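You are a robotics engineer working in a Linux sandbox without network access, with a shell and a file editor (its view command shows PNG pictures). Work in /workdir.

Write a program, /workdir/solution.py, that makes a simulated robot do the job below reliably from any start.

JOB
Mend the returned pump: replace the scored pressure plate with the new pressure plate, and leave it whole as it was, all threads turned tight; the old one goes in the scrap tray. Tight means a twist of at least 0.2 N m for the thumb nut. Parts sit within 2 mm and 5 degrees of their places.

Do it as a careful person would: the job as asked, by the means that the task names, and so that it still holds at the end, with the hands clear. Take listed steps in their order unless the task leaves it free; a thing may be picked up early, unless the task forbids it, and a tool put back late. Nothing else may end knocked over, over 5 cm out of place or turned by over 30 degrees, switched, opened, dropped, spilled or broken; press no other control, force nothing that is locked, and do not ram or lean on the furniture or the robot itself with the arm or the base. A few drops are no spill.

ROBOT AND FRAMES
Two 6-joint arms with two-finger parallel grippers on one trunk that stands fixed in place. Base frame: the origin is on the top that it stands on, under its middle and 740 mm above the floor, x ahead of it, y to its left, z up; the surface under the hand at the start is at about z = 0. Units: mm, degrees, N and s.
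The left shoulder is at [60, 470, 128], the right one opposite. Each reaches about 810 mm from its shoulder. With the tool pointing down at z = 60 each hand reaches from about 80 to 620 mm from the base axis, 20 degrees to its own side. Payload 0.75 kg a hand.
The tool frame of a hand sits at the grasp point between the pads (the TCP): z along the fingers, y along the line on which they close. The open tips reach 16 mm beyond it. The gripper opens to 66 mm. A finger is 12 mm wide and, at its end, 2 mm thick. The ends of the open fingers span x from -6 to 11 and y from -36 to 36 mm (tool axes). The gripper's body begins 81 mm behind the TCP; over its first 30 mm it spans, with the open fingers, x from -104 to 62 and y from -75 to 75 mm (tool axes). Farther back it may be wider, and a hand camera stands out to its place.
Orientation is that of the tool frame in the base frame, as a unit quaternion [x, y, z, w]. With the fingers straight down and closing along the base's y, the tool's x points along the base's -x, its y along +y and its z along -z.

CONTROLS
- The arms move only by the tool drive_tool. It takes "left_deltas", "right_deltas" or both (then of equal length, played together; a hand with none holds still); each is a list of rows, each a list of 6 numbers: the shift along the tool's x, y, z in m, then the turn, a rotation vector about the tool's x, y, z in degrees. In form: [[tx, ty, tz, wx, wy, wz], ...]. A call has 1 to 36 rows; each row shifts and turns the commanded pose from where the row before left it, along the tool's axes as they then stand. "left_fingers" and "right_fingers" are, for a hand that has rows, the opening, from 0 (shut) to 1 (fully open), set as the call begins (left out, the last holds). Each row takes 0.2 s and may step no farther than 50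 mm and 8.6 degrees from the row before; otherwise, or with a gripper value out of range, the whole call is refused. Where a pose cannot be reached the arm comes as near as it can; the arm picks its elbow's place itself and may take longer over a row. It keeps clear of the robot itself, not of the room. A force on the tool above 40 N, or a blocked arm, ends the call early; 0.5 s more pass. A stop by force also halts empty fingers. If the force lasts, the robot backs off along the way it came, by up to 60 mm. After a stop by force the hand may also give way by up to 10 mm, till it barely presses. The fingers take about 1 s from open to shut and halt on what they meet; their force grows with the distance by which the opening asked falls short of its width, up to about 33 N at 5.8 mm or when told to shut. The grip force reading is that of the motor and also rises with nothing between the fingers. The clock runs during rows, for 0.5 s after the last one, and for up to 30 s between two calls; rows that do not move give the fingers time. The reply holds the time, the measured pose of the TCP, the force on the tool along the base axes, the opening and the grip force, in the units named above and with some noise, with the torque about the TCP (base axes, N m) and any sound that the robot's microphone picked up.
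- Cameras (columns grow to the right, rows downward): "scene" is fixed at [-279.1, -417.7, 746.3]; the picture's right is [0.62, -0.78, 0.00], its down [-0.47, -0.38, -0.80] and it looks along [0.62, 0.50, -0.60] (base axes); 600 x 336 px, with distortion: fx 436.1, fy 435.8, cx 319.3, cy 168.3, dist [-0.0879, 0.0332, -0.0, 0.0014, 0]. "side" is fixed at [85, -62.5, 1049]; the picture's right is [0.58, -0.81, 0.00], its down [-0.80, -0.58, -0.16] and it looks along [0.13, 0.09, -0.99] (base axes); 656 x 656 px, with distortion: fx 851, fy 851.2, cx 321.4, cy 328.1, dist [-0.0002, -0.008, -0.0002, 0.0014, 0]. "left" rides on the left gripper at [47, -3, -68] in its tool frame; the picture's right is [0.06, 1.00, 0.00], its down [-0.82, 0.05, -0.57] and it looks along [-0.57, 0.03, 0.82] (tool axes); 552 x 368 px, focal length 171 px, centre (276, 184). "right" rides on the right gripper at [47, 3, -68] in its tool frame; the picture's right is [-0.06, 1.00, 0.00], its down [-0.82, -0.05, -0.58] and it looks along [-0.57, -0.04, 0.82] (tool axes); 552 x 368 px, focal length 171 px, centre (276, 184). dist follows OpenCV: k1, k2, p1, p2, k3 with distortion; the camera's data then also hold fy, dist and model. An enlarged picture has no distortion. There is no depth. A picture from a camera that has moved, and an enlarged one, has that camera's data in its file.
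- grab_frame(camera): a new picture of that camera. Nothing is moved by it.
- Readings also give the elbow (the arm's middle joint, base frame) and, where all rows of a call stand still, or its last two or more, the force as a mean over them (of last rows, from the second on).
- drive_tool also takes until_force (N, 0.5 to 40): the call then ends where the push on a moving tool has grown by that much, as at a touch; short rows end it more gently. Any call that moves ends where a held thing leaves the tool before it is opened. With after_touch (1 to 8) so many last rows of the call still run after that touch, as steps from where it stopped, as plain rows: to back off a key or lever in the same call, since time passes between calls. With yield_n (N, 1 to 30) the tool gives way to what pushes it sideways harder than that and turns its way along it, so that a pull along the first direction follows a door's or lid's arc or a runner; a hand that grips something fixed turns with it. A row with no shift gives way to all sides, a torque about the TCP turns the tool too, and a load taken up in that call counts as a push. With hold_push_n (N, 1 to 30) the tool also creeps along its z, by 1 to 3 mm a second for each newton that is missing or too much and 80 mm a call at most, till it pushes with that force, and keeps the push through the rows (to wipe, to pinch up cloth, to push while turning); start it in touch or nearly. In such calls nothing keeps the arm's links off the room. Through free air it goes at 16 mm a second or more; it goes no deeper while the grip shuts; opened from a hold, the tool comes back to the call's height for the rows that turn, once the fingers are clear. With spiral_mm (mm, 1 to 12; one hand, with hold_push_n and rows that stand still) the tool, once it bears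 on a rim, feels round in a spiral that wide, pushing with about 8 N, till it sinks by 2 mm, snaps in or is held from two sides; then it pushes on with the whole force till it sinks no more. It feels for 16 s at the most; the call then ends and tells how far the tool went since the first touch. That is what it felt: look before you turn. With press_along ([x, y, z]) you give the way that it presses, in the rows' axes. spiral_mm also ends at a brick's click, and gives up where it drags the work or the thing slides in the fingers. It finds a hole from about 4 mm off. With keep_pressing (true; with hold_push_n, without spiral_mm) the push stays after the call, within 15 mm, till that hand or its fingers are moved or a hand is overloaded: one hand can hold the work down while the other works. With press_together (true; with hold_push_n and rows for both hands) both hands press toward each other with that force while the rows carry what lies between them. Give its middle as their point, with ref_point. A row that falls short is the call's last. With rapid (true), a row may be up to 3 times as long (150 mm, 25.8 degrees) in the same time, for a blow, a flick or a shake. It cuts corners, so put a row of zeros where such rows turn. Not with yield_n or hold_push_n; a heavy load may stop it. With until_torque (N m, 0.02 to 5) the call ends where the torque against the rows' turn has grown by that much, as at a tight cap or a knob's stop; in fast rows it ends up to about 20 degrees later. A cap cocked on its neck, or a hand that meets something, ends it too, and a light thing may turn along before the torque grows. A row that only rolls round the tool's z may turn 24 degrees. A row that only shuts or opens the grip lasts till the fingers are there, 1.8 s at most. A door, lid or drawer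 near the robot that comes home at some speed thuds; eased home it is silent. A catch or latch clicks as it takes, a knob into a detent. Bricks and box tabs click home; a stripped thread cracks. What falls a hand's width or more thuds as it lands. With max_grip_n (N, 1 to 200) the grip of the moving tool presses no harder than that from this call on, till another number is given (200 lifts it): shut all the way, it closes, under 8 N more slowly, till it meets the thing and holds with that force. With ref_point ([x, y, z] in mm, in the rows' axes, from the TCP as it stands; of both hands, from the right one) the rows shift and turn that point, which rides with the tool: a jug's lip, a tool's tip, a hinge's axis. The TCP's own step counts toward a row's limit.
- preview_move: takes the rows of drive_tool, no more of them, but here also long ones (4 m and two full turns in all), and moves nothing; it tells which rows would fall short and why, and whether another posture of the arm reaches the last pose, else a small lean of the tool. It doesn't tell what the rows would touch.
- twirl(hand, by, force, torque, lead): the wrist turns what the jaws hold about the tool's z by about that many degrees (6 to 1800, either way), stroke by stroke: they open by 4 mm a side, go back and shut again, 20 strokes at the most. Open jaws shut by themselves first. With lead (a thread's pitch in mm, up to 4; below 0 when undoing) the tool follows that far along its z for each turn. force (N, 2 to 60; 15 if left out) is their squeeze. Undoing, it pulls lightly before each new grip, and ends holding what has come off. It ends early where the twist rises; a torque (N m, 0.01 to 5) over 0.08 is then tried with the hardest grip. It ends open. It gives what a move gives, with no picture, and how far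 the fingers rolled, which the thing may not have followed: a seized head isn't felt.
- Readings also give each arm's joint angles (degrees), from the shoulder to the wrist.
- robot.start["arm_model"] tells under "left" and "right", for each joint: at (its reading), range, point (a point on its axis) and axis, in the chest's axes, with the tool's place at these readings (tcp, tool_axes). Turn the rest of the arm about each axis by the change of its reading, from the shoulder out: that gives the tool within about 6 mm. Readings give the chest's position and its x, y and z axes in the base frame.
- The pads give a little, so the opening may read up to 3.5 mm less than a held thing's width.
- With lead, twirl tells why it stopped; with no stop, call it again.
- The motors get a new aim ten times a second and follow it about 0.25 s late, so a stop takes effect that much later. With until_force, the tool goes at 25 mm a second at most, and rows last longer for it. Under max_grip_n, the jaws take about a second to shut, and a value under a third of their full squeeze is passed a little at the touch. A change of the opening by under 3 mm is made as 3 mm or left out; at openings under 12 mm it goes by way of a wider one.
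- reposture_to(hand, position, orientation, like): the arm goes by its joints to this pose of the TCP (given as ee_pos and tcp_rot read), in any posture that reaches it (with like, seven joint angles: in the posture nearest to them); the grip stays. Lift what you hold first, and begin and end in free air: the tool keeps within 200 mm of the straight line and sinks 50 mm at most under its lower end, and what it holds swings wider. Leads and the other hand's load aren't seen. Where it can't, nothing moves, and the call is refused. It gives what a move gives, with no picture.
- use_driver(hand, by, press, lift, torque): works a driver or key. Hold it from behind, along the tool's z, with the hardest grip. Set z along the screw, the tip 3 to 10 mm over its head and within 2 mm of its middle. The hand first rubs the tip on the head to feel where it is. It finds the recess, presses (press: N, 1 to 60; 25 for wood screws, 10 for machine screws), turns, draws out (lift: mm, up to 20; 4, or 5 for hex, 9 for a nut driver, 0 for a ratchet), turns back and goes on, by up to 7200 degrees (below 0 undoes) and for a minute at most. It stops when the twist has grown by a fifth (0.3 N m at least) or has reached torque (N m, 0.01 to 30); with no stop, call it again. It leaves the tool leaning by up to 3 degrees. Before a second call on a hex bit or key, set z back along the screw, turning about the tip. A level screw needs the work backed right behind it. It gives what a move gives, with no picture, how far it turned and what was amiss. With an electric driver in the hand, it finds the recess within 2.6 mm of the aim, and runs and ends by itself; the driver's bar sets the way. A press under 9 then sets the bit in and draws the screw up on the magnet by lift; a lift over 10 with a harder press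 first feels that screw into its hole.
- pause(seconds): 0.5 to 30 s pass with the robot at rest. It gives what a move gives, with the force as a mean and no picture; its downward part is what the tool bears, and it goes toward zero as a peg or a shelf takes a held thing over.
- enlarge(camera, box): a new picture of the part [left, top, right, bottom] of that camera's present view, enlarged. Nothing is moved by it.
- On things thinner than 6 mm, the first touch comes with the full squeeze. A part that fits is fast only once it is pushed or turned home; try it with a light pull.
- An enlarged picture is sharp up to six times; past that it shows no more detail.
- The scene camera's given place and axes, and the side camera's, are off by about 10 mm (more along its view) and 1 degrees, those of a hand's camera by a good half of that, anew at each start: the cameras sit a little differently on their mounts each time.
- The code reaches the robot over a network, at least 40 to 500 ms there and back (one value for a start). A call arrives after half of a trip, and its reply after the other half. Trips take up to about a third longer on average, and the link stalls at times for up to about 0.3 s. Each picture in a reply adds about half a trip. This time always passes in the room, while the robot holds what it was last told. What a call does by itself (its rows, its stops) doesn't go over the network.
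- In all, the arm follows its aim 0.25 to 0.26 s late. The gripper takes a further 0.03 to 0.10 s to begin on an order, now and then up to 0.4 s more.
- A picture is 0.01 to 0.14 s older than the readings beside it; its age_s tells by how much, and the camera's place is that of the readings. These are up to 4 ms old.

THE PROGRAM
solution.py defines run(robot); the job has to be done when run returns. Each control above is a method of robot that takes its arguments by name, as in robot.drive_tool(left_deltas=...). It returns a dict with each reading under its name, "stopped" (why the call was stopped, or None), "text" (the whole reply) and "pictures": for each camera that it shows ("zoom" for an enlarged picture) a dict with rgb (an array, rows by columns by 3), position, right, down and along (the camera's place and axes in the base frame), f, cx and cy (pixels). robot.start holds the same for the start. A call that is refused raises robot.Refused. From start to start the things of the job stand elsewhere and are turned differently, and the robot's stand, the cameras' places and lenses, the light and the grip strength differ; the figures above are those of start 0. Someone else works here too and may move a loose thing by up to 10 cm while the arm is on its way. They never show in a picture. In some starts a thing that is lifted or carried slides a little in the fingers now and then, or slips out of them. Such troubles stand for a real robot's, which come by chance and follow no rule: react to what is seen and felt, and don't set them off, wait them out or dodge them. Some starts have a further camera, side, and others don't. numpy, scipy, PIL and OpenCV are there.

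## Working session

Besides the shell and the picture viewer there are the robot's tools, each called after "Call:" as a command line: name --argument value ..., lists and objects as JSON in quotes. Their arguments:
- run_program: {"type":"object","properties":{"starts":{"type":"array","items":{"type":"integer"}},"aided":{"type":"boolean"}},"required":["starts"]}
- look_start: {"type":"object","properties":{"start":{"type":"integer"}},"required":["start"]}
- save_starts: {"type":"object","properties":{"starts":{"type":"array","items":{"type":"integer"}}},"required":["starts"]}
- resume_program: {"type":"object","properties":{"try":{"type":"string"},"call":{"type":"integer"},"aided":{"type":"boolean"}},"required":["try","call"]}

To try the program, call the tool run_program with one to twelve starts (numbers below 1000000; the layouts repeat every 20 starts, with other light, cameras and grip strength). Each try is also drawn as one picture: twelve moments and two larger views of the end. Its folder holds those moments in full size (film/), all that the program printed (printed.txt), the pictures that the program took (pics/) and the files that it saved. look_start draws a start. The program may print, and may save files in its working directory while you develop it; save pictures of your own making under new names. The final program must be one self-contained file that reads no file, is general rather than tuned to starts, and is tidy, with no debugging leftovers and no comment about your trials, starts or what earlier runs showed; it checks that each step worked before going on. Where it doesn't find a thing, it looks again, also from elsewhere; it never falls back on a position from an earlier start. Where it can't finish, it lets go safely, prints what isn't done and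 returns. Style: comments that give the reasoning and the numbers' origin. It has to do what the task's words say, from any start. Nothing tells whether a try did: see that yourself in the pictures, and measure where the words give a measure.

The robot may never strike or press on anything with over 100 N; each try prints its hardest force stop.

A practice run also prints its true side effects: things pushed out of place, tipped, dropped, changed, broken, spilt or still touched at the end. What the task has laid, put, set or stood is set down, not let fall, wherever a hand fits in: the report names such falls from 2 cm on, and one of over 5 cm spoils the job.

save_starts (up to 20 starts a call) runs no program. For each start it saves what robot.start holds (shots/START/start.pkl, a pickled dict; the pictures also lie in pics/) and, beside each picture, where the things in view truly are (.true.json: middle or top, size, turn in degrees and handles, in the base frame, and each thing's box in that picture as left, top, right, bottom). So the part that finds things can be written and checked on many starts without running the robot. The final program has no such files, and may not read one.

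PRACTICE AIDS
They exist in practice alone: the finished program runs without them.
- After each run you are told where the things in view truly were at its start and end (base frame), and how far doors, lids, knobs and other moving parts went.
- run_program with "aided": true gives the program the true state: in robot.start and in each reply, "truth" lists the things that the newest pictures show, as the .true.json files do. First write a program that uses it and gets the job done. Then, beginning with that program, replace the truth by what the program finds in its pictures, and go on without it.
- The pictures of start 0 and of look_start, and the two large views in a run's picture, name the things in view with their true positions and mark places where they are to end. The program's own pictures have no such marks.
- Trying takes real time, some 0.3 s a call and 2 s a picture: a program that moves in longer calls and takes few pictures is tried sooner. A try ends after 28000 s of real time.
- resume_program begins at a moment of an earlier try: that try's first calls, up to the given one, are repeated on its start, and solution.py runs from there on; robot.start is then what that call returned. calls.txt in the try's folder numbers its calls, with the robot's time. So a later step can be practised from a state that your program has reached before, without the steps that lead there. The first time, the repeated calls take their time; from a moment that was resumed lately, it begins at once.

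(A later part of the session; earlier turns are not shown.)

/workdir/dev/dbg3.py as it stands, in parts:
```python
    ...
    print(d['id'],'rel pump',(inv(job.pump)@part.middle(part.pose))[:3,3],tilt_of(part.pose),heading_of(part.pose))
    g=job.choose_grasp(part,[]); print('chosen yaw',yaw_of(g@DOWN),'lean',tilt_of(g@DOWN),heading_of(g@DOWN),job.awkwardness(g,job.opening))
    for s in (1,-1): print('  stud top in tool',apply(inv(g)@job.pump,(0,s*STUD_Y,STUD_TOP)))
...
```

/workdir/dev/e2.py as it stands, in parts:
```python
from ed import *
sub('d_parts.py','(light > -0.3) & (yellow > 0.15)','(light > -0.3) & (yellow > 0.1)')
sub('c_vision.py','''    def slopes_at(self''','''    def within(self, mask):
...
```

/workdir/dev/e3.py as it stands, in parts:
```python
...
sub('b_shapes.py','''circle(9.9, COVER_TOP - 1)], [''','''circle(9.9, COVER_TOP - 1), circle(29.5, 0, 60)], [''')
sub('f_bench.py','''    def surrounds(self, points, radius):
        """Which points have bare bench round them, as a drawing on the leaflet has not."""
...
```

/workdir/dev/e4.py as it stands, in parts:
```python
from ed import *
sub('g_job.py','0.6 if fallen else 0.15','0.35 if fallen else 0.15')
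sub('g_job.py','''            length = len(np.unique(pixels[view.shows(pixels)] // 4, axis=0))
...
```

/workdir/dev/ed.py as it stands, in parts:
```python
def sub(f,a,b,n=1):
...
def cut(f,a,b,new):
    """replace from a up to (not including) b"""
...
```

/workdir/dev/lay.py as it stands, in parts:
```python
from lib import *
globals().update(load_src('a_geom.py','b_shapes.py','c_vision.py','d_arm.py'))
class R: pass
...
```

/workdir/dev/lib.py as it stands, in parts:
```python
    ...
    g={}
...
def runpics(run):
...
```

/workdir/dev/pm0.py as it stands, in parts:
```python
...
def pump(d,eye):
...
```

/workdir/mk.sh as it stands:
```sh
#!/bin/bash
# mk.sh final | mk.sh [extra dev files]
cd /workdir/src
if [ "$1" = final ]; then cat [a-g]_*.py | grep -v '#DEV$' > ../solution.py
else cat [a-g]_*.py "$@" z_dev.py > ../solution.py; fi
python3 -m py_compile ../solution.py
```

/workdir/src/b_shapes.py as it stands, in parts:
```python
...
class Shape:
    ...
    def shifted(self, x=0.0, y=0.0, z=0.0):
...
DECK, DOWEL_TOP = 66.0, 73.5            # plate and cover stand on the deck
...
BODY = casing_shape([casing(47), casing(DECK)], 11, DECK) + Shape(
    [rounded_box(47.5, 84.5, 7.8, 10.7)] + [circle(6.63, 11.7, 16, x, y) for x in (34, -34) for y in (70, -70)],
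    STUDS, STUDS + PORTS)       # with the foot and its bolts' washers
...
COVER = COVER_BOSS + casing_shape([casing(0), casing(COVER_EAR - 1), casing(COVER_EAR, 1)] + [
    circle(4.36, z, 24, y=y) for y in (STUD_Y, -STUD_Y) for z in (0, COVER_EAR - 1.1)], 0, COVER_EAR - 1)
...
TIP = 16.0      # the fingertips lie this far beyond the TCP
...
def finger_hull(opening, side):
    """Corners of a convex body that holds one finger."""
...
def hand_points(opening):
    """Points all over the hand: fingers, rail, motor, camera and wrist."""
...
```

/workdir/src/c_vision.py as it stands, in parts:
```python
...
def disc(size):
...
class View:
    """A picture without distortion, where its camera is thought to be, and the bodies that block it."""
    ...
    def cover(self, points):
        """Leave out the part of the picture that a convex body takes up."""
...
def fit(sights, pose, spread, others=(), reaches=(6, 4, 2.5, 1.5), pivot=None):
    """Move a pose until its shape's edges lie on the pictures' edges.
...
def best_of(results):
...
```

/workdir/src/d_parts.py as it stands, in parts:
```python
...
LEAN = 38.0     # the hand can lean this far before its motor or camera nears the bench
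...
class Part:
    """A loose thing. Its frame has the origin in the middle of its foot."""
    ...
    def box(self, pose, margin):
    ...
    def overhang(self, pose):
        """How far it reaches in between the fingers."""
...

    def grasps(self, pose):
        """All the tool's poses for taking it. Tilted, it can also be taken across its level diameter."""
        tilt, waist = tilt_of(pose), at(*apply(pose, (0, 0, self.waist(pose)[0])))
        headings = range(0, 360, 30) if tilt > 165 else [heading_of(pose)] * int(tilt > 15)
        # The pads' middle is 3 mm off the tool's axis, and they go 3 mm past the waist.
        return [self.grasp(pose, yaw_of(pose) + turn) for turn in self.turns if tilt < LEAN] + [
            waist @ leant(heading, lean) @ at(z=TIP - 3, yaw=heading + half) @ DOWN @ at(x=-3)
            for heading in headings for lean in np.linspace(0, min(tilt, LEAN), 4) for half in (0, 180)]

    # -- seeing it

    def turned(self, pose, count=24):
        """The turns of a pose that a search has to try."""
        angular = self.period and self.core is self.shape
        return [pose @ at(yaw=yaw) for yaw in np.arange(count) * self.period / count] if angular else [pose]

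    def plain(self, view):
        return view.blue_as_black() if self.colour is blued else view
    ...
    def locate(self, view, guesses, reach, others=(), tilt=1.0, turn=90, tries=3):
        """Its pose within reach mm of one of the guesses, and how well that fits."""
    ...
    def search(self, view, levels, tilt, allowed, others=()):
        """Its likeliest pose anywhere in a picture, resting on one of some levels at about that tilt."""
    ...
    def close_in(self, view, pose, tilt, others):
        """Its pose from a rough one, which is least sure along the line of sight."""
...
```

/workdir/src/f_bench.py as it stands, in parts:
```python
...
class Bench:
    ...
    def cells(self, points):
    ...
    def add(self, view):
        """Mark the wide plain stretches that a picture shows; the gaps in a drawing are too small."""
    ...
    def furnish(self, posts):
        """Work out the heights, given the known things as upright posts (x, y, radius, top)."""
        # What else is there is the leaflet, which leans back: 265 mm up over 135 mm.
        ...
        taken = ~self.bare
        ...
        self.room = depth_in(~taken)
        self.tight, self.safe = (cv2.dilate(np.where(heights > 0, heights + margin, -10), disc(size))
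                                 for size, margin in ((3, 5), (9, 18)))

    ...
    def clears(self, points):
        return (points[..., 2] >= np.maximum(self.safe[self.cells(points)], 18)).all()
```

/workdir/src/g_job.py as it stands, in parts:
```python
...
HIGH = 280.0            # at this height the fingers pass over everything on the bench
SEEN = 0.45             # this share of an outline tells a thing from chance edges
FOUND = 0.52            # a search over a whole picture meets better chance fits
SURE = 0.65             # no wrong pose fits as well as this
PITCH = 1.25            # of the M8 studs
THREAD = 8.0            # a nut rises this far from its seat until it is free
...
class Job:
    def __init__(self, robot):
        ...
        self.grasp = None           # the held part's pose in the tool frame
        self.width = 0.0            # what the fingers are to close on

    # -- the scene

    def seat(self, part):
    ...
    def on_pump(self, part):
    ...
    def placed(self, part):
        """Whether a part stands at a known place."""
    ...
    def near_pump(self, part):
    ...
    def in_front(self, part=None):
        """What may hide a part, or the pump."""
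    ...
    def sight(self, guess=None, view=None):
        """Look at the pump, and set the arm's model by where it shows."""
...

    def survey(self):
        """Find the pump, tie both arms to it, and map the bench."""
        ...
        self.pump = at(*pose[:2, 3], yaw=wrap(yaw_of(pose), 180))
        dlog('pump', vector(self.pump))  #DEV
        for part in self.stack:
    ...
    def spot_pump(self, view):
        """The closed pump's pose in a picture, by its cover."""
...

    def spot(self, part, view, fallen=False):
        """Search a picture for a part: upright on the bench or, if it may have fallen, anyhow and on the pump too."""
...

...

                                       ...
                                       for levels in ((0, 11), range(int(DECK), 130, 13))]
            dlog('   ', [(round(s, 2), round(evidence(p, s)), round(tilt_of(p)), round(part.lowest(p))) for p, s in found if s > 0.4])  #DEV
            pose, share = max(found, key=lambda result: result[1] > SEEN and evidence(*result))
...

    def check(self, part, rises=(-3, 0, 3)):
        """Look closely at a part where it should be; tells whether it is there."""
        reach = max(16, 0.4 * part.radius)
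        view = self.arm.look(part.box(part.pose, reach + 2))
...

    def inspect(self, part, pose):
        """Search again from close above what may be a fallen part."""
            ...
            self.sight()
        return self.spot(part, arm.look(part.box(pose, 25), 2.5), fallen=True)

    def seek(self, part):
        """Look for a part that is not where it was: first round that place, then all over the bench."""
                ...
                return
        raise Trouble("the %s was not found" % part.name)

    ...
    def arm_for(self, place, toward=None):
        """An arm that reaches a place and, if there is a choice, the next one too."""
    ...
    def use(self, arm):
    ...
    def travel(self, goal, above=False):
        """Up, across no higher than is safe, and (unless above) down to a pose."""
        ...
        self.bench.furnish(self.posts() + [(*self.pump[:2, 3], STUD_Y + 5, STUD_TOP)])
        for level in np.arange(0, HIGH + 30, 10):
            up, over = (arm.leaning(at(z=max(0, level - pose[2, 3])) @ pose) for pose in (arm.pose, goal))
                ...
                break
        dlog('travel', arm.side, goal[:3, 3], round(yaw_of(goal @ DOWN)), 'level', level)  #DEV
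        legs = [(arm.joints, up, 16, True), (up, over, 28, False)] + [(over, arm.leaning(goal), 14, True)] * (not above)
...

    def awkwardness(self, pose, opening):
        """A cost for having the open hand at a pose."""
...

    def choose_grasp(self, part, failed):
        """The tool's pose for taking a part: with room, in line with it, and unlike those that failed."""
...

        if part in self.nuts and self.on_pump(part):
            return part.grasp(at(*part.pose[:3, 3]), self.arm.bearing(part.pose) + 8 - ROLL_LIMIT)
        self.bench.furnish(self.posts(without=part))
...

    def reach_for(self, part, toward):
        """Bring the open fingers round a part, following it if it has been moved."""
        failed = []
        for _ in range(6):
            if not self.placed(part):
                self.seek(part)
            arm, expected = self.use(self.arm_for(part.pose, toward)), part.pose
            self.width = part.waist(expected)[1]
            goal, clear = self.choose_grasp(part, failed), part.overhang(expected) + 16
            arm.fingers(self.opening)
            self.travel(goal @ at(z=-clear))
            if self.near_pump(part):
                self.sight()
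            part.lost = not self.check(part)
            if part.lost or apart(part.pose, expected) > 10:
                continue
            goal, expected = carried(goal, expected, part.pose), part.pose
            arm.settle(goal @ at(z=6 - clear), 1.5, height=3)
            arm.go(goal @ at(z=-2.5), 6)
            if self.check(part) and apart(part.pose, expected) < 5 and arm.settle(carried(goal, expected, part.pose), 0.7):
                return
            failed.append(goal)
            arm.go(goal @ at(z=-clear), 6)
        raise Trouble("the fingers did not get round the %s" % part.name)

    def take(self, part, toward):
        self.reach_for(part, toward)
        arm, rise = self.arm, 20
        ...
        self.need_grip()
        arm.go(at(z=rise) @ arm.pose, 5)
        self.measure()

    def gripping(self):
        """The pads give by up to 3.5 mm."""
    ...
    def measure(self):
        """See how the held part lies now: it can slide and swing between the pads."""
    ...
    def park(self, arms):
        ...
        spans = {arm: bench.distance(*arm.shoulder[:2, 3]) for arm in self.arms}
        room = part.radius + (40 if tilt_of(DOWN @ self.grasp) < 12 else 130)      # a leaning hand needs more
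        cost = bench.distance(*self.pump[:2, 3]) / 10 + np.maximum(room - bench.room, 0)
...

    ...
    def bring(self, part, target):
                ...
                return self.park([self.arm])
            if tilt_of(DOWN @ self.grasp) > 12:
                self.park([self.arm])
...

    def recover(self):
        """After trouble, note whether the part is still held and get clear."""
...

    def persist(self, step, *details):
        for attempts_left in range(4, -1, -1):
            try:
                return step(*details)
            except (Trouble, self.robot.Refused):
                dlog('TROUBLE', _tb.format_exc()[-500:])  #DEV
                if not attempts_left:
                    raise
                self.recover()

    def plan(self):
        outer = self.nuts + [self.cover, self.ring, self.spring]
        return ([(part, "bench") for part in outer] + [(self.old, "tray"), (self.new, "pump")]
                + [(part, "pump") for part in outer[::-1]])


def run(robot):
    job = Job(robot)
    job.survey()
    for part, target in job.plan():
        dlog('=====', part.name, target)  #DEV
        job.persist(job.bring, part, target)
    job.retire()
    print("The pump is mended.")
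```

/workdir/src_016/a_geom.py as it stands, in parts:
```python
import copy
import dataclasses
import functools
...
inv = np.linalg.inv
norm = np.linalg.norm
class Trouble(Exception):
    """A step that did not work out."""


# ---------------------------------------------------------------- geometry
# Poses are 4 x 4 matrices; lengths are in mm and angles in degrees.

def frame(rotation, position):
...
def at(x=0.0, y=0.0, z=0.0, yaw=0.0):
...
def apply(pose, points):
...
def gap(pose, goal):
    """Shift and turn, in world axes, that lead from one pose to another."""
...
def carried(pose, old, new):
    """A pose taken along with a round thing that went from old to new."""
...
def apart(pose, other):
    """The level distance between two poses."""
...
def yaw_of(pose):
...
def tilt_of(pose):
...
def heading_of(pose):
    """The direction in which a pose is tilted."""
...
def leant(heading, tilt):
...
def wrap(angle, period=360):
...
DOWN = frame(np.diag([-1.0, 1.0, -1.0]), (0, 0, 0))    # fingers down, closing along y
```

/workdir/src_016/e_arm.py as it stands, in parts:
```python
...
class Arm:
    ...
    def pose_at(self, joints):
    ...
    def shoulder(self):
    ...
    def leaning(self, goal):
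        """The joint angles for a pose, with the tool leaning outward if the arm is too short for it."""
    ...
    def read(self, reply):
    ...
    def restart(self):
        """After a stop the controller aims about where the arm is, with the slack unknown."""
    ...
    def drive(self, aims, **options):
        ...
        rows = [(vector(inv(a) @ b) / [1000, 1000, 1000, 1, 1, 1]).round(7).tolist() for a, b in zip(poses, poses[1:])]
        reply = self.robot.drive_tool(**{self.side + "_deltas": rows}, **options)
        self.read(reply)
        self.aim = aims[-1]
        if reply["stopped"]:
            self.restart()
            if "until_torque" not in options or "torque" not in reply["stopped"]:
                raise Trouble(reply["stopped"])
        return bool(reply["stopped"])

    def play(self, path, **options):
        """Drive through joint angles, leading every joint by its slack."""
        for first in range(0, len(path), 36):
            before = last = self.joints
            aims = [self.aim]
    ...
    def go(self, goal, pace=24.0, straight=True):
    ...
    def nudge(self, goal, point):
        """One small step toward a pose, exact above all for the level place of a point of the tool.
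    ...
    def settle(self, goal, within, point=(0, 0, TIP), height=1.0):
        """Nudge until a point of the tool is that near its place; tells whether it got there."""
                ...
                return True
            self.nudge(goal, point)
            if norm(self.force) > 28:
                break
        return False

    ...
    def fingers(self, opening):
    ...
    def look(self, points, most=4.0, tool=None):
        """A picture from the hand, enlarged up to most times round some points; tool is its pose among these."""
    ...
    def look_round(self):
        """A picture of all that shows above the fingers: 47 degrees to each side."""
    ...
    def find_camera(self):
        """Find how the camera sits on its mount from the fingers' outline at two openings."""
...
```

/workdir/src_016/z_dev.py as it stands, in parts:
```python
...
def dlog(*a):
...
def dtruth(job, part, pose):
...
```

```bash
cd /workdir/dev; grep -l "out of reach" ../runs/01[34]_*/log.txt; grep -h -B6 "out of the .* arm's reach" ../runs/016_start32/log.txt | cut -c1-140 | head -9; cat > e5.py <<'EOF'
from ed import *
cut('d_parts.py','''    def grasps(self, pose):''','''    # -- seeing it''','''    def grasps(self, pose):
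        """All the tool's poses for taking it: along its axis or, off its seat, leaning about a diameter."""
        found = [self.grasp(pose, yaw_of(pose) + turn) for turn in self.turns]
        heading, waist = heading_of(pose), apply(pose, (0, 0, self.waist(pose)[0]))
        for turn, lean in itertools.product(range(0, 360, 30), np.linspace(-LEAN, LEAN, 7)):
            x, y, z = (leant(heading, tilt_of(pose)) @ at(yaw=heading + turn))[:3, 1]
            across = at(*waist, np.degrees(np.arctan2(-x, y))) @ leant(-90, np.degrees(np.arctan2(z, np.hypot(x, y))))
            # The pads' middle is 3 mm off the tool's axis, and they go 3 mm past the waist if the bench allows.
            goal = across @ leant(0, lean) @ at(z=TIP - 3) @ DOWN @ at(x=-3)
            lack = max(0, 0.5 - apply(goal, hand_points(self.waist(pose)[1] + 14))[:, 2].min())
            if not self.fitted and lack < 3 and tilt_of(inv(pose) @ goal @ DOWN) > 8:
                found.append(at(z=lack) @ goal)
        return [goal for goal in found if tilt_of(goal @ DOWN) < LEAN + 1]

''')
sub('f_bench.py','''        self.tight, self.safe = (cv2.dilate(np.where(heights > 0, heights + margin, -10), disc(size))
                                 for size, margin in ((3, 5), (9, 18)))''','''        self.tight, self.safe = cv2.dilate(heights + 5 * (heights > 0), disc(3)), cv2.dilate(heights + 18, disc(9))''')
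sub('f_bench.py','''np.maximum(self.safe[self.cells(points)], 18)).all()''','''self.safe[self.cells(points)]).all()''')
# arm
sub('e_arm.py','''        reply = self.robot.drive_tool(**{self.side + "_deltas": rows}, **options)
        self.read(reply)
        self.aim = aims[-1]
        if reply["stopped"]:
            self.restart()
            if "until_torque" not in options or "torque" not in reply["stopped"]:
                raise Trouble(reply["stopped"])
        return bool(reply["stopped"])
''','''        try:
            reply = self.robot.drive_tool(**{self.side + "_deltas": rows}, **options)
        except self.robot.Refused as refusal:
            raise Trouble(str(refusal)) from refusal
        self.read(reply)
        self.aim = aims[-1]
        stop = reply["stopped"] or "a place is out of reach" * ("out of reach" in reply["text"])
        if stop:
            self.restart()
            if "until_torque" not in options or "torque" not in stop:
                raise Trouble(stop)
        return bool(stop)
''')
sub('e_arm.py','''            self.nudge(goal, point)
            if norm(self.force) > 28:
                break
        return False''','''            if norm(self.force) > 28:       # more than friction ever shows
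                break
            self.nudge(goal, point)
        return False''')
# job
sub('g_job.py','''        self.width = 0.0            # what the fingers are to close on
''','''        self.width = 0.0            # what the fingers are to close on
        self.tried = []             # grasps that have not got the part so far
''')
cut('g_job.py','''    def survey(self):''','''        dlog('pump', vector''','''    def find_pump(self):
        """Look from both hands, from more and more places, till the pump shows; gives the looks."""
        looks = []
        for stations in (((300, 170), (160, 170)), ((380, 400), (230, 400)), ((420, 170), (240, 150))):
            for arm, (x, y) in itertools.product(self.arms, stations):
                arm.go(at(x, np.sign(arm.shoulder[1, 3]) * y, HIGH) @ DOWN, straight=False)
                arm.calibrated = arm.calibrated or arm.find_camera()
                looks.append((arm, arm.joints, arm.look_round()))
                self.bench.add(looks[-1][2])
            pose, share = best_of([self.spot_pump(view) for _, _, view in looks[-4:]])
            if share > FOUND:
                self.pump = at(*pose[:2, 3], yaw=wrap(yaw_of(pose), 180))
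                return looks
        raise Missing("the pump was not found")

    def survey(self):
        """Find the pump, tie both arms to it, and map the bench."""
        looks = self.find_pump()
''')
sub('a_geom.py','''    """A step that did not work out."""
''','''    """A step that did not work out."""


class Missing(Trouble):
    """A thing that shows from nowhere, so that trying again is of no use."""
''')
sub('g_job.py','''raise Trouble("the %s was not found" % part.name)''','''raise Missing("the %s was not found" % part.name)''')
cut('g_job.py','''        reach = max(16, 0.4 * part.radius)''','''    def inspect(''','''        reach, tilted = max(16, 0.4 * part.radius), tilt_of(part.pose) > 3
        upright = DOWN @ inv(self.arm.pose)     # a leaning hand's camera may look almost level
        expected, others = upright @ part.pose, [(shape, upright @ pose) for shape, pose in self.in_front(part)]
        view = self.arm.look(part.box(expected, reach + 2), tool=DOWN)
        pose, share = part.locate(view, [at(z=rise) @ expected for rise in rises], reach, others, 4 if tilted else 1)
        if tilted and share < FOUND:
            pose, share = best_of([(pose, share), part.close_in(view, expected, 8, others)])
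        dlog('check', part.name, view.n, round(share, 2), share and gap(part.pose, inv(upright) @ pose), share and dtruth(self, part, inv(upright) @ pose))  #DEV
        if share > SEEN:
            part.pose = inv(upright) @ pose
        return share > SEEN

''')
sub('g_job.py','''        return self.spot(part, arm.look(part.box(pose, 25), 2.5), fallen=True)
''','''        return self.spot(part, arm.look(part.box(pose, 25), 2.5), fallen=True, hunches=[pose])
''')
sub('g_job.py','''    def spot(self, part, view, fallen=False):''','''    def spot(self, part, view, fallen=False, hunches=()):''')
sub('g_job.py','''            dlog('   ', [(round(s, 2)''','''            found += [part.close_in(view, hunch, 8, others) for hunch in hunches]
            dlog('   ', [(round(s, 2)''')
cut('g_job.py','''        for level in np.arange(0, HIGH + 30, 10):''','''        dlog('travel',''','''        up, over = arm.joints, arm.leaning(goal)
        for level in np.arange(10, HIGH + 30, 10):
            if all(self.bench.clears(apply(arm.pose_at(joints), points)) for joints in np.linspace(up, over, 40)):
                break
            with contextlib.suppress(Trouble):      # the arm may reach no higher
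                up, over = [arm.leaning(at(z=max(0, level - pose[2, 3])) @ pose) for pose in (arm.pose, goal)]
''')
sub('a_geom.py','import copy\n','import contextlib\nimport copy\n')
cut('g_job.py','''    def choose_grasp(''','''        if part in self.nuts and self.on_pump(part):
            return part.grasp''','''    def choose_grasp(self, part):
        """The tool's pose for taking a part: with room, in line with it, and unlike those that failed."""
        def cost(goal):
            grasp = inv(part.pose) @ goal
            ends = [goal] + [self.seat(part) @ grasp] * (part is self.cover)        # it goes back the same way round
            askew = tilt_of(grasp @ DOWN)
            return (sum(self.awkwardness(end, self.opening) for end in ends) + 10 * askew + 300 * (askew > ASKEW)
                    + 2000 * sum(norm(gap(goal, other)) < 25 for other in self.tried))

''')
cut('g_job.py','''        failed = []
        for _ in range(6):''','''    def take(''','''        for _ in range(6):
            if not self.placed(part):
                self.seek(part)
            arm, expected = self.use(self.arm_for(part.pose, toward)), part.pose
            self.width = part.waist(expected)[1]
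            goal, clear = self.choose_grasp(part), part.overhang(expected) + 16
            self.tried.append(goal)
            arm.fingers(self.opening)
            self.travel(goal @ at(z=-clear))
            if self.near_pump(part):
                self.sight()
            part.lost = not self.check(part)
            if part.lost or apart(part.pose, expected) > 10:
                continue
            goal, expected = carried(goal, expected, part.pose), part.pose
            if not arm.settle(goal @ at(z=6 - clear), 1.5, height=3):
                continue
            arm.go(goal @ at(z=-2.5), 6)
            if self.check(part) and apart(part.pose, expected) < 5 and arm.settle(carried(goal, expected, part.pose), 0.7):
                return
            arm.go(goal @ at(z=-clear), 6)
        raise Trouble("the fingers did not get round the %s" % part.name)

''')
sub('g_job.py','''        arm.go(at(z=rise) @ arm.pose, 5)
        self.measure()
''','''        arm.go(at(z=rise) @ arm.pose, 5)
        self.measure()
        self.tried = []
''')
sub('g_job.py','''PITCH = 1.25 ''','''ASKEW = 12.0            # a part that hangs more aslant than this is put down and taken anew
PITCH = 1.25 ''')
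sub('g_job.py','tilt_of(DOWN @ self.grasp) < 12 else','tilt_of(DOWN @ self.grasp) < ASKEW else')
sub('g_job.py','tilt_of(DOWN @ self.grasp) > 12:','tilt_of(DOWN @ self.grasp) > ASKEW:')
cut('g_job.py','''    def persist(self''',None,'''    def persist(self, step, *details):
        for attempts_left in range(4, -1, -1):
            try:
                return step(*details)
            except Trouble as trouble:
                dlog('TROUBLE', _tb.format_exc()[-500:])  #DEV
                if not attempts_left or isinstance(trouble, Missing):
                    raise
            with contextlib.suppress(Trouble):
                self.recover()

    def give_up(self):
        """Put down what is held and take the hand away."""
        for step in (self.recover, lambda: self.held and self.persist(self.park, [self.arm]), self.retire):
            with contextlib.suppress(Trouble):
                step()

    def plan(self):
        """The leaflet's order: nuts, cover, ring, spring and plate come off, and go back the other way round."""
        outer = self.nuts + [self.cover, self.ring, self.spring]
        return ([(part, "bench") for part in outer] + [(self.old, "tray"), (self.new, "pump")]
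                + [(part, "pump") for part in outer[::-1]])


def run(robot):
    job = Job(robot)
    steps = job.plan()
    try:
        job.survey()
        while steps:
            dlog('=====', steps[0][0].name, steps[0][1])  #DEV
            job.persist(job.bring, *steps[0])
            steps.pop(0)
        job.persist(job.retire)
        print("The pump is mended, and the scored plate is in the scrap tray.")
    except Trouble as trouble:
        dlog('GIVE UP', _tb.format_exc()[-500:])  #DEV
        if job.bench.mapped:
            job.give_up()
        undone = ["%s to the %s" % (part.name, target) for part, target in steps] or ["hands clear"]
        print("Stopped: %s. Not done: %s." % (trouble, ", ".join(undone)))
''')
EOF
python3 e5.py; cd ..; ./mk.sh; cd dev; sed -i 's/job.choose_grasp(part,\[\])/job.choose_grasp(part)/' dbg3.py; python3 dbg3.py
```

```text
../runs/013_start4/log.txt
    up, over = (arm.leaning(at(z=max(0, level - pose[2, 3])) @ pose) for pose in (arm.pose, goal))
    ^^^^^^^^
  File "solution.py", line 1261, in <genexpr>
    up, over = (arm.leaning(at(z=max(0, level - pose[2, 3])) @ pose) for pose in (arm.pose, goal))
                ~~~~~~~~~~~^^^^^^^^^^^^^^^^^^^^^^^^^^^^^^^^^^^^^^^^^
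  File "solution.py", line 746, in leaning
    raise Trouble("a place is out of the %s arm's reach" % self.side)
<run_path>.Trouble: a place is out of the left arm's reach
--
35:105 rel pump [ -4.7 111.5   8.8] 0.3754019553973986 -152.45738937090348
chosen yaw -92.61182957085653 lean 25.3352815898432 88.22877646362599 57.983112401342325
  stud top in tool [-97.4   6.2 -60.3]
  stud top in tool [-191.4    7.5  -15.8]
[(58, -93, 25), (61, -93, 38), (95, -123, 38), (114, 87, 25), (137, -63, 25), (149, 87, 38), (157, -123, 25), (177, 57, 38)]
26:105 rel pump [39.3 63.5 22.7] 22.623746226474054 -52.86247426039964
chosen yaw -132.5414273737375 lean 33.45858656475304 -1.958698783349113 209.6124759189194
  stud top in tool [-66.3 -51.2 -44.9]
  stud top in tool [-138.4   23.8  -45.3]
[(210, -133, 33), (299, 78, 32), (304, -102, 32), (578, -76, 28), (657, 47, 33), (662, 104, 28), (666, -107, 23), (867, -53, 38)]
```

```bash
cd /workdir/dev; cat rp.py | head -30; grep -h "\] check" ../runs/016_start30/log.txt | awk '{for(i=1;i<=NF;i++) if($i ~ /^0\.[0-9]+$/){ if($i<0.5) print; break}}' | cut -c1-150 | head -8
```

```text
"""replay a run offline: job = replay(run, upto)"""
from sv import *
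import re
class Done(BaseException): pass
class Replay:
    class Refused(Exception): pass
    def __init__(s,run,upto=None):
        s.P,d=runpics(run); s.calls=d['calls']; s.n=0; s.upto=upto or len(s.calls)
        k=int(re.search(r'start(\d+)',run)[1])
        s.start=d.get('start') or pickle.load(open('/workdir/shots/%d/start.pkl'%k,'rb'))
    def __getattr__(s,name):
        def f(**k):
            if s.n>=s.upto: raise Done()
            c=s.calls[s.n]; s.n+=1; assert c[0]==name,(s.n,c[0],name)
            return dict(c[2],pictures={'zoom':s.P[s.n]} if s.n in s.P else {})
        return f
[287 551] check scored plate 287 0.0 0.0 
[304 582] check scrap tray 304 0.45 [ 30.4 -30.1  -4.2  -0.   -0.2  88.8] T:[14.8 -6.7 -4.2] z14 y-90 t0
[368 819] check new plate 368 0.28 [-12.4   1.8  -1.3  -1.3  -0.1   1.1] T:[-11.3   1.2  -5.4] z18 y64 t131
[380 879] check new plate 380 0.0 0.0 
[392 937] check new plate 392 0.0 0.0 
[403 992] check new plate 403 0.26 [-14.2   2.4  -2.9  13.3  -4.1 -12.4] T:[-12.8   1.1  -6.4] z18 y64 t131
[414 1047] check new plate 414 0.21 [-16.2   3.1  -3.7  13.7  -3.6 -12.4] T:[-14.7   2.2  -7.8] z18 y64 t131
[425 1101] check new plate 425 0.26 [-12.9   2.5  -1.9  -1.5  -0.3   1.2] T:[-11.6   1.1  -5.5] z18 y64 t131
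```

```bash
cd /workdir/dev; cat > t_reg.py <<'EOF'
"""re-run logged check / measure / sight calls with the present code"""
import os; os.environ['OMP_NUM_THREADS']=os.environ['OPENBLAS_NUM_THREADS']='1'
from sv import *
import re, collections
from multiprocessing import Pool
cv2.setNumThreads(1)
class A:
    def __init__(s,p): s.p=p; V=p['view']; s.pose,s.mount,s.opening,s.white=V['pose'],V['mount'],V['opening'],V['white']
    def look(s,points,most=4,tool=None):
        tool=s.pose if tool is None else tool
        return View(s.p,tool@s.mount,s.white,[apply(tool,finger_hull(s.opening,k)) for k in (1,-1)])
    def learn(s,pose): s.seen=pose
_loc=Part.locate; SH=[]
def loc(s,*a,**k):
    r=_loc(s,*a,**k); SH.append(r[1]); return r
Part.locate=loc
def one(run):
    P,d=runpics(run); out=[]
    class r: start=d.get('start') or pickle.load(open('/workdir/shots/0/start.pkl','rb'))
    job=Job(r); L=open('/workdir/runs/%s/log.txt'%run).read()
    ev=[(k,name,int(n),float(s),g) for k,name,n,s,g in re.findall(r'\] (check|measure) ([a-z ]+) (\d+) ([\d.]+) (?:[\d.]+ )?(\[.*?\])?',L)]
    ev+=[('sight','pump',int(n),float(s),g) for s,n,g in re.findall(r'\] sight ([\d.]+) (\d+) (\[.*?\])',L) if int(n)>45]
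    for k,name,n,s,g in ev:
        if not re.search(PAT,k+' '+name) or n%STEP or n not in P: continue
        V=P[n]['view']; job.arm=A(P[n]); job.pump=V['pump']; job.grasp=V['grasp']; job.held=None if V['held'] is None else job.parts[V['held']]
        for p,(pose,f) in zip(job.parts,V['parts']): p.pose,p.fitted=pose,f
        old=np.array([float(x) for x in g[1:-1].split()]) if g else np.zeros(6); SH.clear()
        if k=='sight':
            if not job.cover.fitted: continue
            ok=job.sight(); new=gap(V['pose'],job.arm.seen) if ok else 0*old
            sh=fit([(job.arm.look(0),BODY+COVER.shifted(z=DECK))],job.pump@inv(job.pump)@V['pose']@inv(job.arm.seen)@job.pump,[.1]*6,job.in_front(),(1.5,))[1] if ok else 0
        elif k=='check':
            part=min([p for p in job.parts if p.name==name],key=lambda p:apart(p.pose,V['pose'])); b=part.pose; job.check(part); new=gap(b,part.pose); sh=max(SH)
        else:
            b=job.grasp; job.width=V['opening']; job.measure(); new=gap(DOWN@b,DOWN@job.grasp); sh=max(SH)
            if run<'016': new=gap(V['pose']@b,V['pose']@job.grasp)
        out.append((k+' '+name,run[9:]+':%d'%n,s,sh,new-old))
    return out
if __name__=='__main__':
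    PAT,STEP=sys.argv[1],int(sys.argv[2])
    runs=[os.path.basename(r) for a in sys.argv[3:] for r in sorted(glob.glob('/workdir/runs/%s'%(a+'*' if len(a)==3 else a)))]
    O=[x for o in Pool(2).map(one,runs,1) for x in o]; G=collections.defaultdict(list)
    for o in O: G[o[0]].append(o)
    for k,v in sorted(G.items()):
        s,t,d=(np.array([o[i] for o in v]) for i in (2,3,4))
        print('%-22s n%3d old %.2f/%.2f new %.2f/%.2f'%(k,len(v),s.mean(),s.min(),t.mean(),t.min()),'d90',np.percentile(abs(d[:,:5]),90,axis=0),[(o[1],o[2],round(o[3],2),round(norm(o[4][:3]),1)) for o in v if norm(o[4][:3])>1.2 or o[3]<0.5][:6])
EOF
time python3 t_reg.py 'check new' 1 016_start30; time python3 t_reg.py . 3 014
```

```text
check new plate        n 26 old 0.26/0.00 new 0.61/0.58 d90 [11.2  1.5  7.   3.   1.9] [('30:368', 0.28, 0.59, np.float64(10.7)), ('30:380', 0.0, 0.59, np.float64(3.2)), ('30:392', 0.0, 0.6, np.float64(3.2)), ('30:403', 0.26, 0.6, np.float64(12.7)), ('30:414', 0.21, 0.59, np.float64(15.2)), ('30:425', 0.26, 0.62, np.float64(11.1))]
check backing ring     n 14 old 0.81/0.71 new 0.81/0.71 d90 [0.  0.  0.  0.  0.1] []
check cover            n 10 old 0.75/0.68 new 0.74/0.66 d90 [0.1 0.  0.1 0.  0.1] []
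check new plate        n  9 old 0.74/0.65 new 0.74/0.65 d90 [0.1 0.1 0.1 0.1 0.1] []
check plate spring     n 13 old 0.73/0.64 new 0.73/0.65 d90 [0.1 0.  0.  1.1 0.3] []
check scored plate     n 13 old 0.75/0.68 new 0.75/0.69 d90 [0.  0.1 0.1 0.  0. ] []
check scrap tray       n  3 old 0.93/0.93 new 0.93/0.93 d90 [0. 0. 0. 0. 0.] []
check thumb nut        n121 old 0.82/0.74 new 0.80/0.70 d90 [0.1 0.1 0.1 0.1 0.1] []
measure backing ring   n 11 old 0.83/0.78 new 0.83/0.78 d90 [0. 0. 0. 0. 0.] []
measure cover          n 23 old 0.80/0.44 new 0.80/0.74 d90 [0.2 0.1 0.1 0.1 0.2] [('19:204', 0.44, 0.76, np.float64(6.0))]
measure new plate      n  9 old 0.71/0.67 new 0.71/0.67 d90 [0.1 0.1 0.1 0.2 0.1] []
measure plate spring   n 22 old 0.69/0.62 new 0.69/0.62 d90 [0. 0. 0. 0. 0.] []
measure scored plate   n 19 old 0.70/0.65 new 0.71/0.66 d90 [0. 0. 0. 0. 0.] []
measure thumb nut      n 30 old 0.83/0.70 new 0.82/0.70 d90 [0.  0.1 0.1 0.1 0.1] []
sight pump             n 26 old 0.75/0.65 new 0.74/0.65 d90 [0.  0.1 0.  0.  0. ] []
real	0m18.469s
user	0m18.115s
sys	0m0.274s

real	0m41.748s
user	1m18.509s
sys	0m2.908s
```

```bash
cd /workdir; ./mk.sh; grep -c STAGED solution.py
```

```text
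0
```

Call:
run_program --starts '[39,40,41,42,43,44,46,47,48,49,50,51]' --aided true

```text
start 39: the program ran to its end; ended at 1468 s after 906 calls; force stops 0; side effects: none; picture: runs/017_start39/film.png
truly, at the start (base frame, mm): new pressure plate middle [177.0, -29.0, 15.0], turned 165.0 degrees; pump cover middle [315.0, 50.0, 97.0], turned -90.0 degrees; thumb nut middle [315.0, 102.0, 115.0], turned -90.0 degrees; thumb nut middle [315.0, -2.0, 115.0], turned -90.0 degrees; scrap top [381.0, -119.0, 4.0], turned -123.0 degrees; scrap tray middle [381.0, -119.0, 14.0], turned -123.0 degrees; leaflet middle [619.0, 74.0, 133.0], turned -80.0 degrees
truly, at the end (base frame, mm): new pressure plate middle [315.0, 50.0, 81.0], turned -90.0 degrees; pump cover middle [315.0, 49.0, 97.0], turned -90.0 degrees; thumb nut middle [315.0, 102.0, 115.0], turned 12.0 degrees; thumb nut middle [315.0, -2.0, 115.0], turned -56.0 degrees; scored pressure plate middle [382.0, -119.0, 19.0], turned -30.0 degrees; scrap top [382.0, -118.0, 4.0], turned -123.0 degrees; scrap tray middle [382.0, -118.0, 14.0], turned -123.0 degrees
The pump is mended, and the scored plate is in the scrap tray.

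start 40: the program ran to its end; ended at 1737 s after 982 calls; force stops 0; side effects: none; picture: runs/017_start40/film.png
truly, at the start (base frame, mm): new pressure plate middle [235.0, -118.0, 15.0], turned -7.0 degrees; pump cover middle [315.0, 100.0, 97.0], turned -90.0 degrees; thumb nut middle [315.0, 152.0, 115.0], turned -90.0 degrees; thumb nut middle [315.0, 48.0, 115.0], turned -90.0 degrees; scrap top [370.0, -190.0, 4.0], turned -90.0 degrees; leaflet middle [520.0, 170.0, 133.0], turned -92.0 degrees; scrap tray middle [370.0, -190.0, 14.0], turned -90.0 degrees
truly, at the end (base frame, mm): new pressure plate middle [315.0, 100.0, 81.0], turned -90.0 degrees; pump cover middle [315.0, 100.0, 97.0], turned -90.0 degrees; thumb nut middle [315.0, 152.0, 115.0], turned 161.0 degrees; thumb nut middle [315.0, 48.0, 115.0], turned 4.0 degrees; scored pressure plate middle [370.0, -189.0, 19.0], turned -31.0 degrees; scrap top [370.0, -190.0, 4.0], turned -90.0 degrees; scrap tray middle [370.0, -190.0, 14.0], turned -90.0 degrees
The pump is mended, and the scored plate is in the scrap tray.

start 41: the program ran to its end; ended at 1380 s after 915 calls; force stops 0; side effects: none; picture: runs/017_start41/film.png
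truly, at the start (base frame, mm): new pressure plate middle [144.0, -186.0, 15.0], turned -94.0 degrees; pump cover middle [315.0, 50.0, 97.0], turned -90.0 degrees; thumb nut middle [315.0, 102.0, 115.0], turned -90.0 degrees; thumb nut middle [315.0, -2.0, 115.0], turned -90.0 degrees; scrap top [370.0, -240.0, 4.0], turned -90.0 degrees; scrap tray middle [370.0, -240.0, 14.0], turned -90.0 degrees; leaflet middle [550.0, 62.0, 133.0], turned -99.0 degrees
truly, at the end (base frame, mm): new pressure plate middle [315.0, 50.0, 81.0], turned 90.0 degrees; pump cover middle [315.0, 49.0, 97.0], turned -90.0 degrees; thumb nut middle [315.0, 102.0, 115.0], turned 11.0 degrees; thumb nut middle [315.0, -2.0, 115.0], turned -10.0 degrees; scored pressure plate middle [379.0, -239.0, 19.0], turned -117.0 degrees; scrap top [370.0, -240.0, 4.0], turned -90.0 degrees; scrap tray middle [370.0, -240.0, 14.0], turned -90.0 degrees
The pump is mended, and the scored plate is in the scrap tray.

start 42: the program ran to its end; ended at 842 s after 454 calls; force stops 0; side effects: none; picture: runs/017_start42/film.png
truly, at the start (base frame, mm): new pressure plate middle [188.0, -16.0, 15.0], turned 76.0 degrees; pump cover middle [315.0, 100.0, 97.0], turned -90.0 degrees; thumb nut middle [315.0, 152.0, 115.0], turned -90.0 degrees; thumb nut middle [315.0, 48.0, 115.0], turned -90.0 degrees; scrap top [370.0, -190.0, 4.0], turned -90.0 degrees; leaflet middle [562.0, 173.0, 133.0], turned -93.0 degrees; scrap tray middle [370.0, -190.0, 14.0], turned -90.0 degrees
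truly, at the end (base frame, mm): new pressure plate middle [315.0, 100.0, 81.0], turned 90.0 degrees; plate spring middle [389.0, 252.0, 7.0], turned -87.0 degrees; pump cover middle [324.0, 385.0, 31.0], turned -89.0 degrees; thumb nut middle [223.0, 233.0, 8.0], turned -60.0 degrees; thumb nut middle [313.0, 264.0, 8.0], turned -59.0 degrees; scored pressure plate middle [371.0, -189.0, 19.0], turned -148.0 degrees; scrap top [370.0, -190.0, 4.0], turned -90.0 degrees; scrap tray middle [370.0, -190.0, 14.0], turned -90.0 degrees
Stopped: the plate spring keeps turning in the fingers. Not done: plate spring to the pump, backing ring to the pump, cover to the pump, thumb nut to the pump, thumb nut to the pump.

start 43: the program ran to its end; ended at 1698 s after 963 calls; force stops 0; side effects: none; picture: runs/017_start43/film.png
truly, at the start (base frame, mm): new pressure plate middle [158.0, 26.0, 15.0], turned -27.0 degrees; pump cover middle [315.0, 50.0, 97.0], turned -90.0 degrees; thumb nut middle [315.0, 102.0, 115.0], turned -90.0 degrees; thumb nut middle [315.0, -2.0, 115.0], turned -90.0 degrees; scrap top [370.0, -240.0, 4.0], turned -90.0 degrees; leaflet middle [520.0, 116.0, 133.0], turned -75.0 degrees; scrap tray middle [370.0, -240.0, 14.0], turned -90.0 degrees
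truly, at the end (base frame, mm): new pressure plate middle [315.0, 50.0, 81.0], turned -90.0 degrees; pump cover middle [315.0, 49.0, 97.0], turned -90.0 degrees; thumb nut middle [315.0, 102.0, 115.0], turned -4.0 degrees; thumb nut middle [315.0, -2.0, 115.0], turned 4.0 degrees; scored pressure plate middle [370.0, -240.0, 19.0], turned -47.0 degrees; scrap top [371.0, -240.0, 4.0], turned -90.0 degrees; scrap tray middle [371.0, -240.0, 14.0], turned -90.0 degrees
The pump is mended, and the scored plate is in the scrap tray.

start 44: the program ran to its end; ended at 1465 s after 921 calls; force stops 0; side effects: none; picture: runs/017_start44/film.png
truly, at the start (base frame, mm): new pressure plate middle [127.0, 76.0, 15.0], turned 106.0 degrees; pump cover middle [315.0, 150.0, 97.0], turned -90.0 degrees; thumb nut middle [315.0, 202.0, 115.0], turned -90.0 degrees; thumb nut middle [315.0, 98.0, 115.0], turned -90.0 degrees; scrap top [370.0, -140.0, 4.0], turned -90.0 degrees; scrap tray middle [370.0, -140.0, 14.0], turned -90.0 degrees; leaflet middle [509.0, 197.0, 133.0], turned -88.0 degrees
truly, at the end (base frame, mm): new pressure plate middle [315.0, 150.0, 81.0], turned 90.0 degrees; pump cover middle [316.0, 150.0, 97.0], turned -90.0 degrees; thumb nut middle [315.0, 202.0, 115.0], turned 22.0 degrees; thumb nut middle [315.0, 98.0, 115.0], turned 10.0 degrees; scored pressure plate middle [371.0, -140.0, 19.0], turned -59.0 degrees; scrap top [370.0, -140.0, 4.0], turned -90.0 degrees; scrap tray middle [370.0, -140.0, 14.0], turned -90.0 degrees; leaflet middle [509.0, 197.0, 133.0], turned -88.0 degrees
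The pump is mended, and the scored plate is in the scrap tray.

start 46: the program ran to its end; ended at 1628 s after 906 calls; force stops 0; side effects: none; picture: runs/017_start46/film.png
truly, at the start (base frame, mm): new pressure plate middle [261.0, -124.0, 15.0], turned -8.0 degrees; pump cover middle [165.0, 0.0, 97.0], turned -90.0 degrees; thumb nut middle [165.0, 52.0, 115.0], turned -90.0 degrees; thumb nut middle [165.0, -52.0, 115.0], turned -90.0 degrees; scrap top [220.0, -290.0, 4.0], turned -90.0 degrees; leaflet middle [480.0, -58.0, 133.0], turned -105.0 degrees; scrap tray middle [220.0, -290.0, 14.0], turned -90.0 degrees; low stacking crate middle [510.0, -490.0, 55.0], turned -91.0 degrees
truly, at the end (base frame, mm): new pressure plate middle [165.0, 0.0, 81.0], turned -90.0 degrees; pump cover middle [165.0, 0.0, 97.0], turned -90.0 degrees; thumb nut middle [165.0, 52.0, 115.0], turned -3.0 degrees; thumb nut middle [165.0, -52.0, 115.0], turned 112.0 degrees; scored pressure plate middle [220.0, -289.0, 19.0], turned -148.0 degrees; scrap top [220.0, -290.0, 4.0], turned -90.0 degrees; scrap tray middle [220.0, -290.0, 14.0], turned -90.0 degrees; low stacking crate middle [510.0, -490.0, 55.0], turned -91.0 degrees; low stacking crate middle [510.0, 490.0, 55.0], turned -90.0 degrees
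The pump is mended, and the scored plate is in the scrap tray.

start 47: the program ran to its end; ended at 1404 s after 906 calls; force stops 0; side effects: none; picture: runs/017_start47/film.png
truly, at the start (base frame, mm): new pressure plate middle [178.0, -71.0, 15.0], turned -33.0 degrees; pump cover middle [265.0, 100.0, 97.0], turned -90.0 degrees; thumb nut middle [265.0, 152.0, 115.0], turned -90.0 degrees; thumb nut middle [265.0, 48.0, 115.0], turned -90.0 degrees; scrap top [320.0, -190.0, 4.0], turned -90.0 degrees; leaflet middle [472.0, 147.0, 133.0], turned -75.0 degrees; scrap tray middle [320.0, -190.0, 14.0], turned -90.0 degrees; low stacking crate middle [610.0, -390.0, 55.0], turned -91.0 degrees
truly, at the end (base frame, mm): new pressure plate middle [265.0, 100.0, 81.0], turned -90.0 degrees; pump cover middle [266.0, 99.0, 97.0], turned -90.0 degrees; thumb nut middle [265.0, 152.0, 115.0], turned 26.0 degrees; thumb nut middle [265.0, 48.0, 115.0], turned 39.0 degrees; scored pressure plate middle [322.0, -190.0, 19.0], turned -147.0 degrees; scrap top [320.0, -190.0, 4.0], turned -90.0 degrees; scrap tray middle [320.0, -190.0, 14.0], turned -90.0 degrees; low stacking crate middle [610.0, -390.0, 55.0], turned -91.0 degrees; leaflet middle [472.0, 147.0, 133.0], turned -75.0 degrees
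The pump is mended, and the scored plate is in the scrap tray.

start 48: the program ran to its end; ended at 941 s after 283 calls; force stops 0; side effects: none; picture: runs/017_start48/film.png
truly, at the start (base frame, mm): new pressure plate middle [119.0, 120.0, 15.0], turned 159.0 degrees; pump cover middle [265.0, 150.0, 97.0], turned -90.0 degrees; thumb nut middle [265.0, 202.0, 115.0], turned -90.0 degrees; thumb nut middle [265.0, 98.0, 115.0], turned -90.0 degrees; scrap top [273.0, -62.0, 4.0], turned -70.0 degrees; leaflet middle [562.0, 111.0, 133.0], turned -100.0 degrees; low stacking crate middle [610.0, -340.0, 55.0], turned -91.0 degrees
truly, at the end (base frame, mm): new pressure plate middle [119.0, 120.0, 15.0], turned 159.0 degrees; backing ring middle [265.0, 150.0, 93.0], turned -91.0 degrees; pump cover middle [253.0, 216.0, 97.0], turned -10.0 degrees; thumb nut middle [363.0, 266.0, 8.0], turned -61.0 degrees; thumb nut middle [123.0, 204.0, 8.0], turned -30.0 degrees; scored pressure plate middle [265.0, 150.0, 81.0], turned -90.0 degrees; scrap top [273.0, -62.0, 4.0], turned -70.0 degrees
Stopped: the cover was not found. Not done: cover to the bench, backing ring to the bench, plate spring to the bench, scored plate to the tray, new plate to the pump, plate spring to the pump, backing ring to the pump, cover to the pump, thumb nut to the pump, thumb nut to the pump.

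start 49: the program ran to its end; ended at 1769 s after 952 calls; force stops 0; side effects: none; picture: runs/017_start49/film.png
truly, at the start (base frame, mm): new pressure plate middle [98.0, 124.0, 15.0], turned 119.0 degrees; pump cover middle [315.0, 150.0, 97.0], turned -90.0 degrees; thumb nut middle [315.0, 202.0, 115.0], turned -90.0 degrees; thumb nut middle [315.0, 98.0, 115.0], turned -90.0 degrees; scrap top [370.0, -140.0, 4.0], turned -90.0 degrees; leaflet middle [610.0, 97.0, 133.0], turned -98.0 degrees
truly, at the end (base frame, mm): new pressure plate middle [315.0, 150.0, 81.0], turned 90.0 degrees; pump cover middle [315.0, 150.0, 97.0], turned -90.0 degrees; thumb nut middle [315.0, 202.0, 115.0], turned -88.0 degrees; thumb nut middle [315.0, 98.0, 115.0], turned -41.0 degrees; scored pressure plate middle [371.0, -139.0, 19.0], turned -34.0 degrees; scrap top [370.0, -140.0, 4.0], turned -90.0 degrees
The pump is mended, and the scored plate is in the scrap tray.

start 50: the program ran to its end; ended at 1378 s after 887 calls; force stops 0; side effects: none; picture: runs/017_start50/film.png
truly, at the start (base frame, mm): new pressure plate middle [398.0, -77.0, 15.0], turned 142.0 degrees; pump cover middle [315.0, 50.0, 97.0], turned -90.0 degrees; thumb nut middle [315.0, 102.0, 115.0], turned -90.0 degrees; thumb nut middle [315.0, -2.0, 115.0], turned -90.0 degrees; scrap top [370.0, -240.0, 4.0], turned -90.0 degrees; scrap tray middle [370.0, -240.0, 14.0], turned -90.0 degrees; leaflet middle [606.0, 65.0, 133.0], turned -104.0 degrees
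truly, at the end (base frame, mm): new pressure plate middle [315.0, 50.0, 81.0], turned 90.0 degrees; pump cover middle [316.0, 49.0, 97.0], turned -90.0 degrees; thumb nut middle [315.0, 102.0, 115.0], turned -6.0 degrees; thumb nut middle [315.0, -2.0, 115.0], turned 8.0 degrees; scored pressure plate middle [372.0, -240.0, 19.0], turned -149.0 degrees; scrap top [371.0, -240.0, 4.0], turned -90.0 degrees; scrap tray middle [371.0, -240.0, 14.0], turned -90.0 degrees
The pump is mended, and the scored plate is in the scrap tray.

start 51: the program ran to its end; ended at 1687 s after 972 calls; force stops 0; side effects: none; picture: runs/017_start51/film.png
truly, at the start (base frame, mm): new pressure plate middle [140.0, 16.0, 15.0], turned -127.0 degrees; pump cover middle [215.0, 150.0, 97.0], turned -90.0 degrees; thumb nut middle [215.0, 202.0, 115.0], turned -90.0 degrees; thumb nut middle [215.0, 98.0, 115.0], turned -90.0 degrees; scrap top [270.0, -140.0, 4.0], turned -90.0 degrees; leaflet middle [501.0, 148.0, 133.0], turned -98.0 degrees; low stacking crate middle [560.0, -340.0, 55.0], turned -91.0 degrees; low stacking crate middle [560.0, 640.0, 55.0], turned -90.0 degrees
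truly, at the end (base frame, mm): new pressure plate middle [215.0, 150.0, 81.0], turned -90.0 degrees; pump cover middle [215.0, 150.0, 97.0], turned -90.0 degrees; thumb nut middle [215.0, 202.0, 115.0], turned -3.0 degrees; thumb nut middle [215.0, 98.0, 115.0], turned -12.0 degrees; scored pressure plate middle [272.0, -138.0, 19.0], turned -32.0 degrees; scrap top [271.0, -139.0, 4.0], turned -90.0 degrees; scrap tray middle [271.0, -139.0, 14.0], turned -90.0 degrees; leaflet middle [501.0, 148.0, 133.0], turned -98.0 degrees; low stacking crate middle [560.0, -340.0, 55.0], turned -91.0 degrees
The pump is mended, and the scored plate is in the scrap tray.
```

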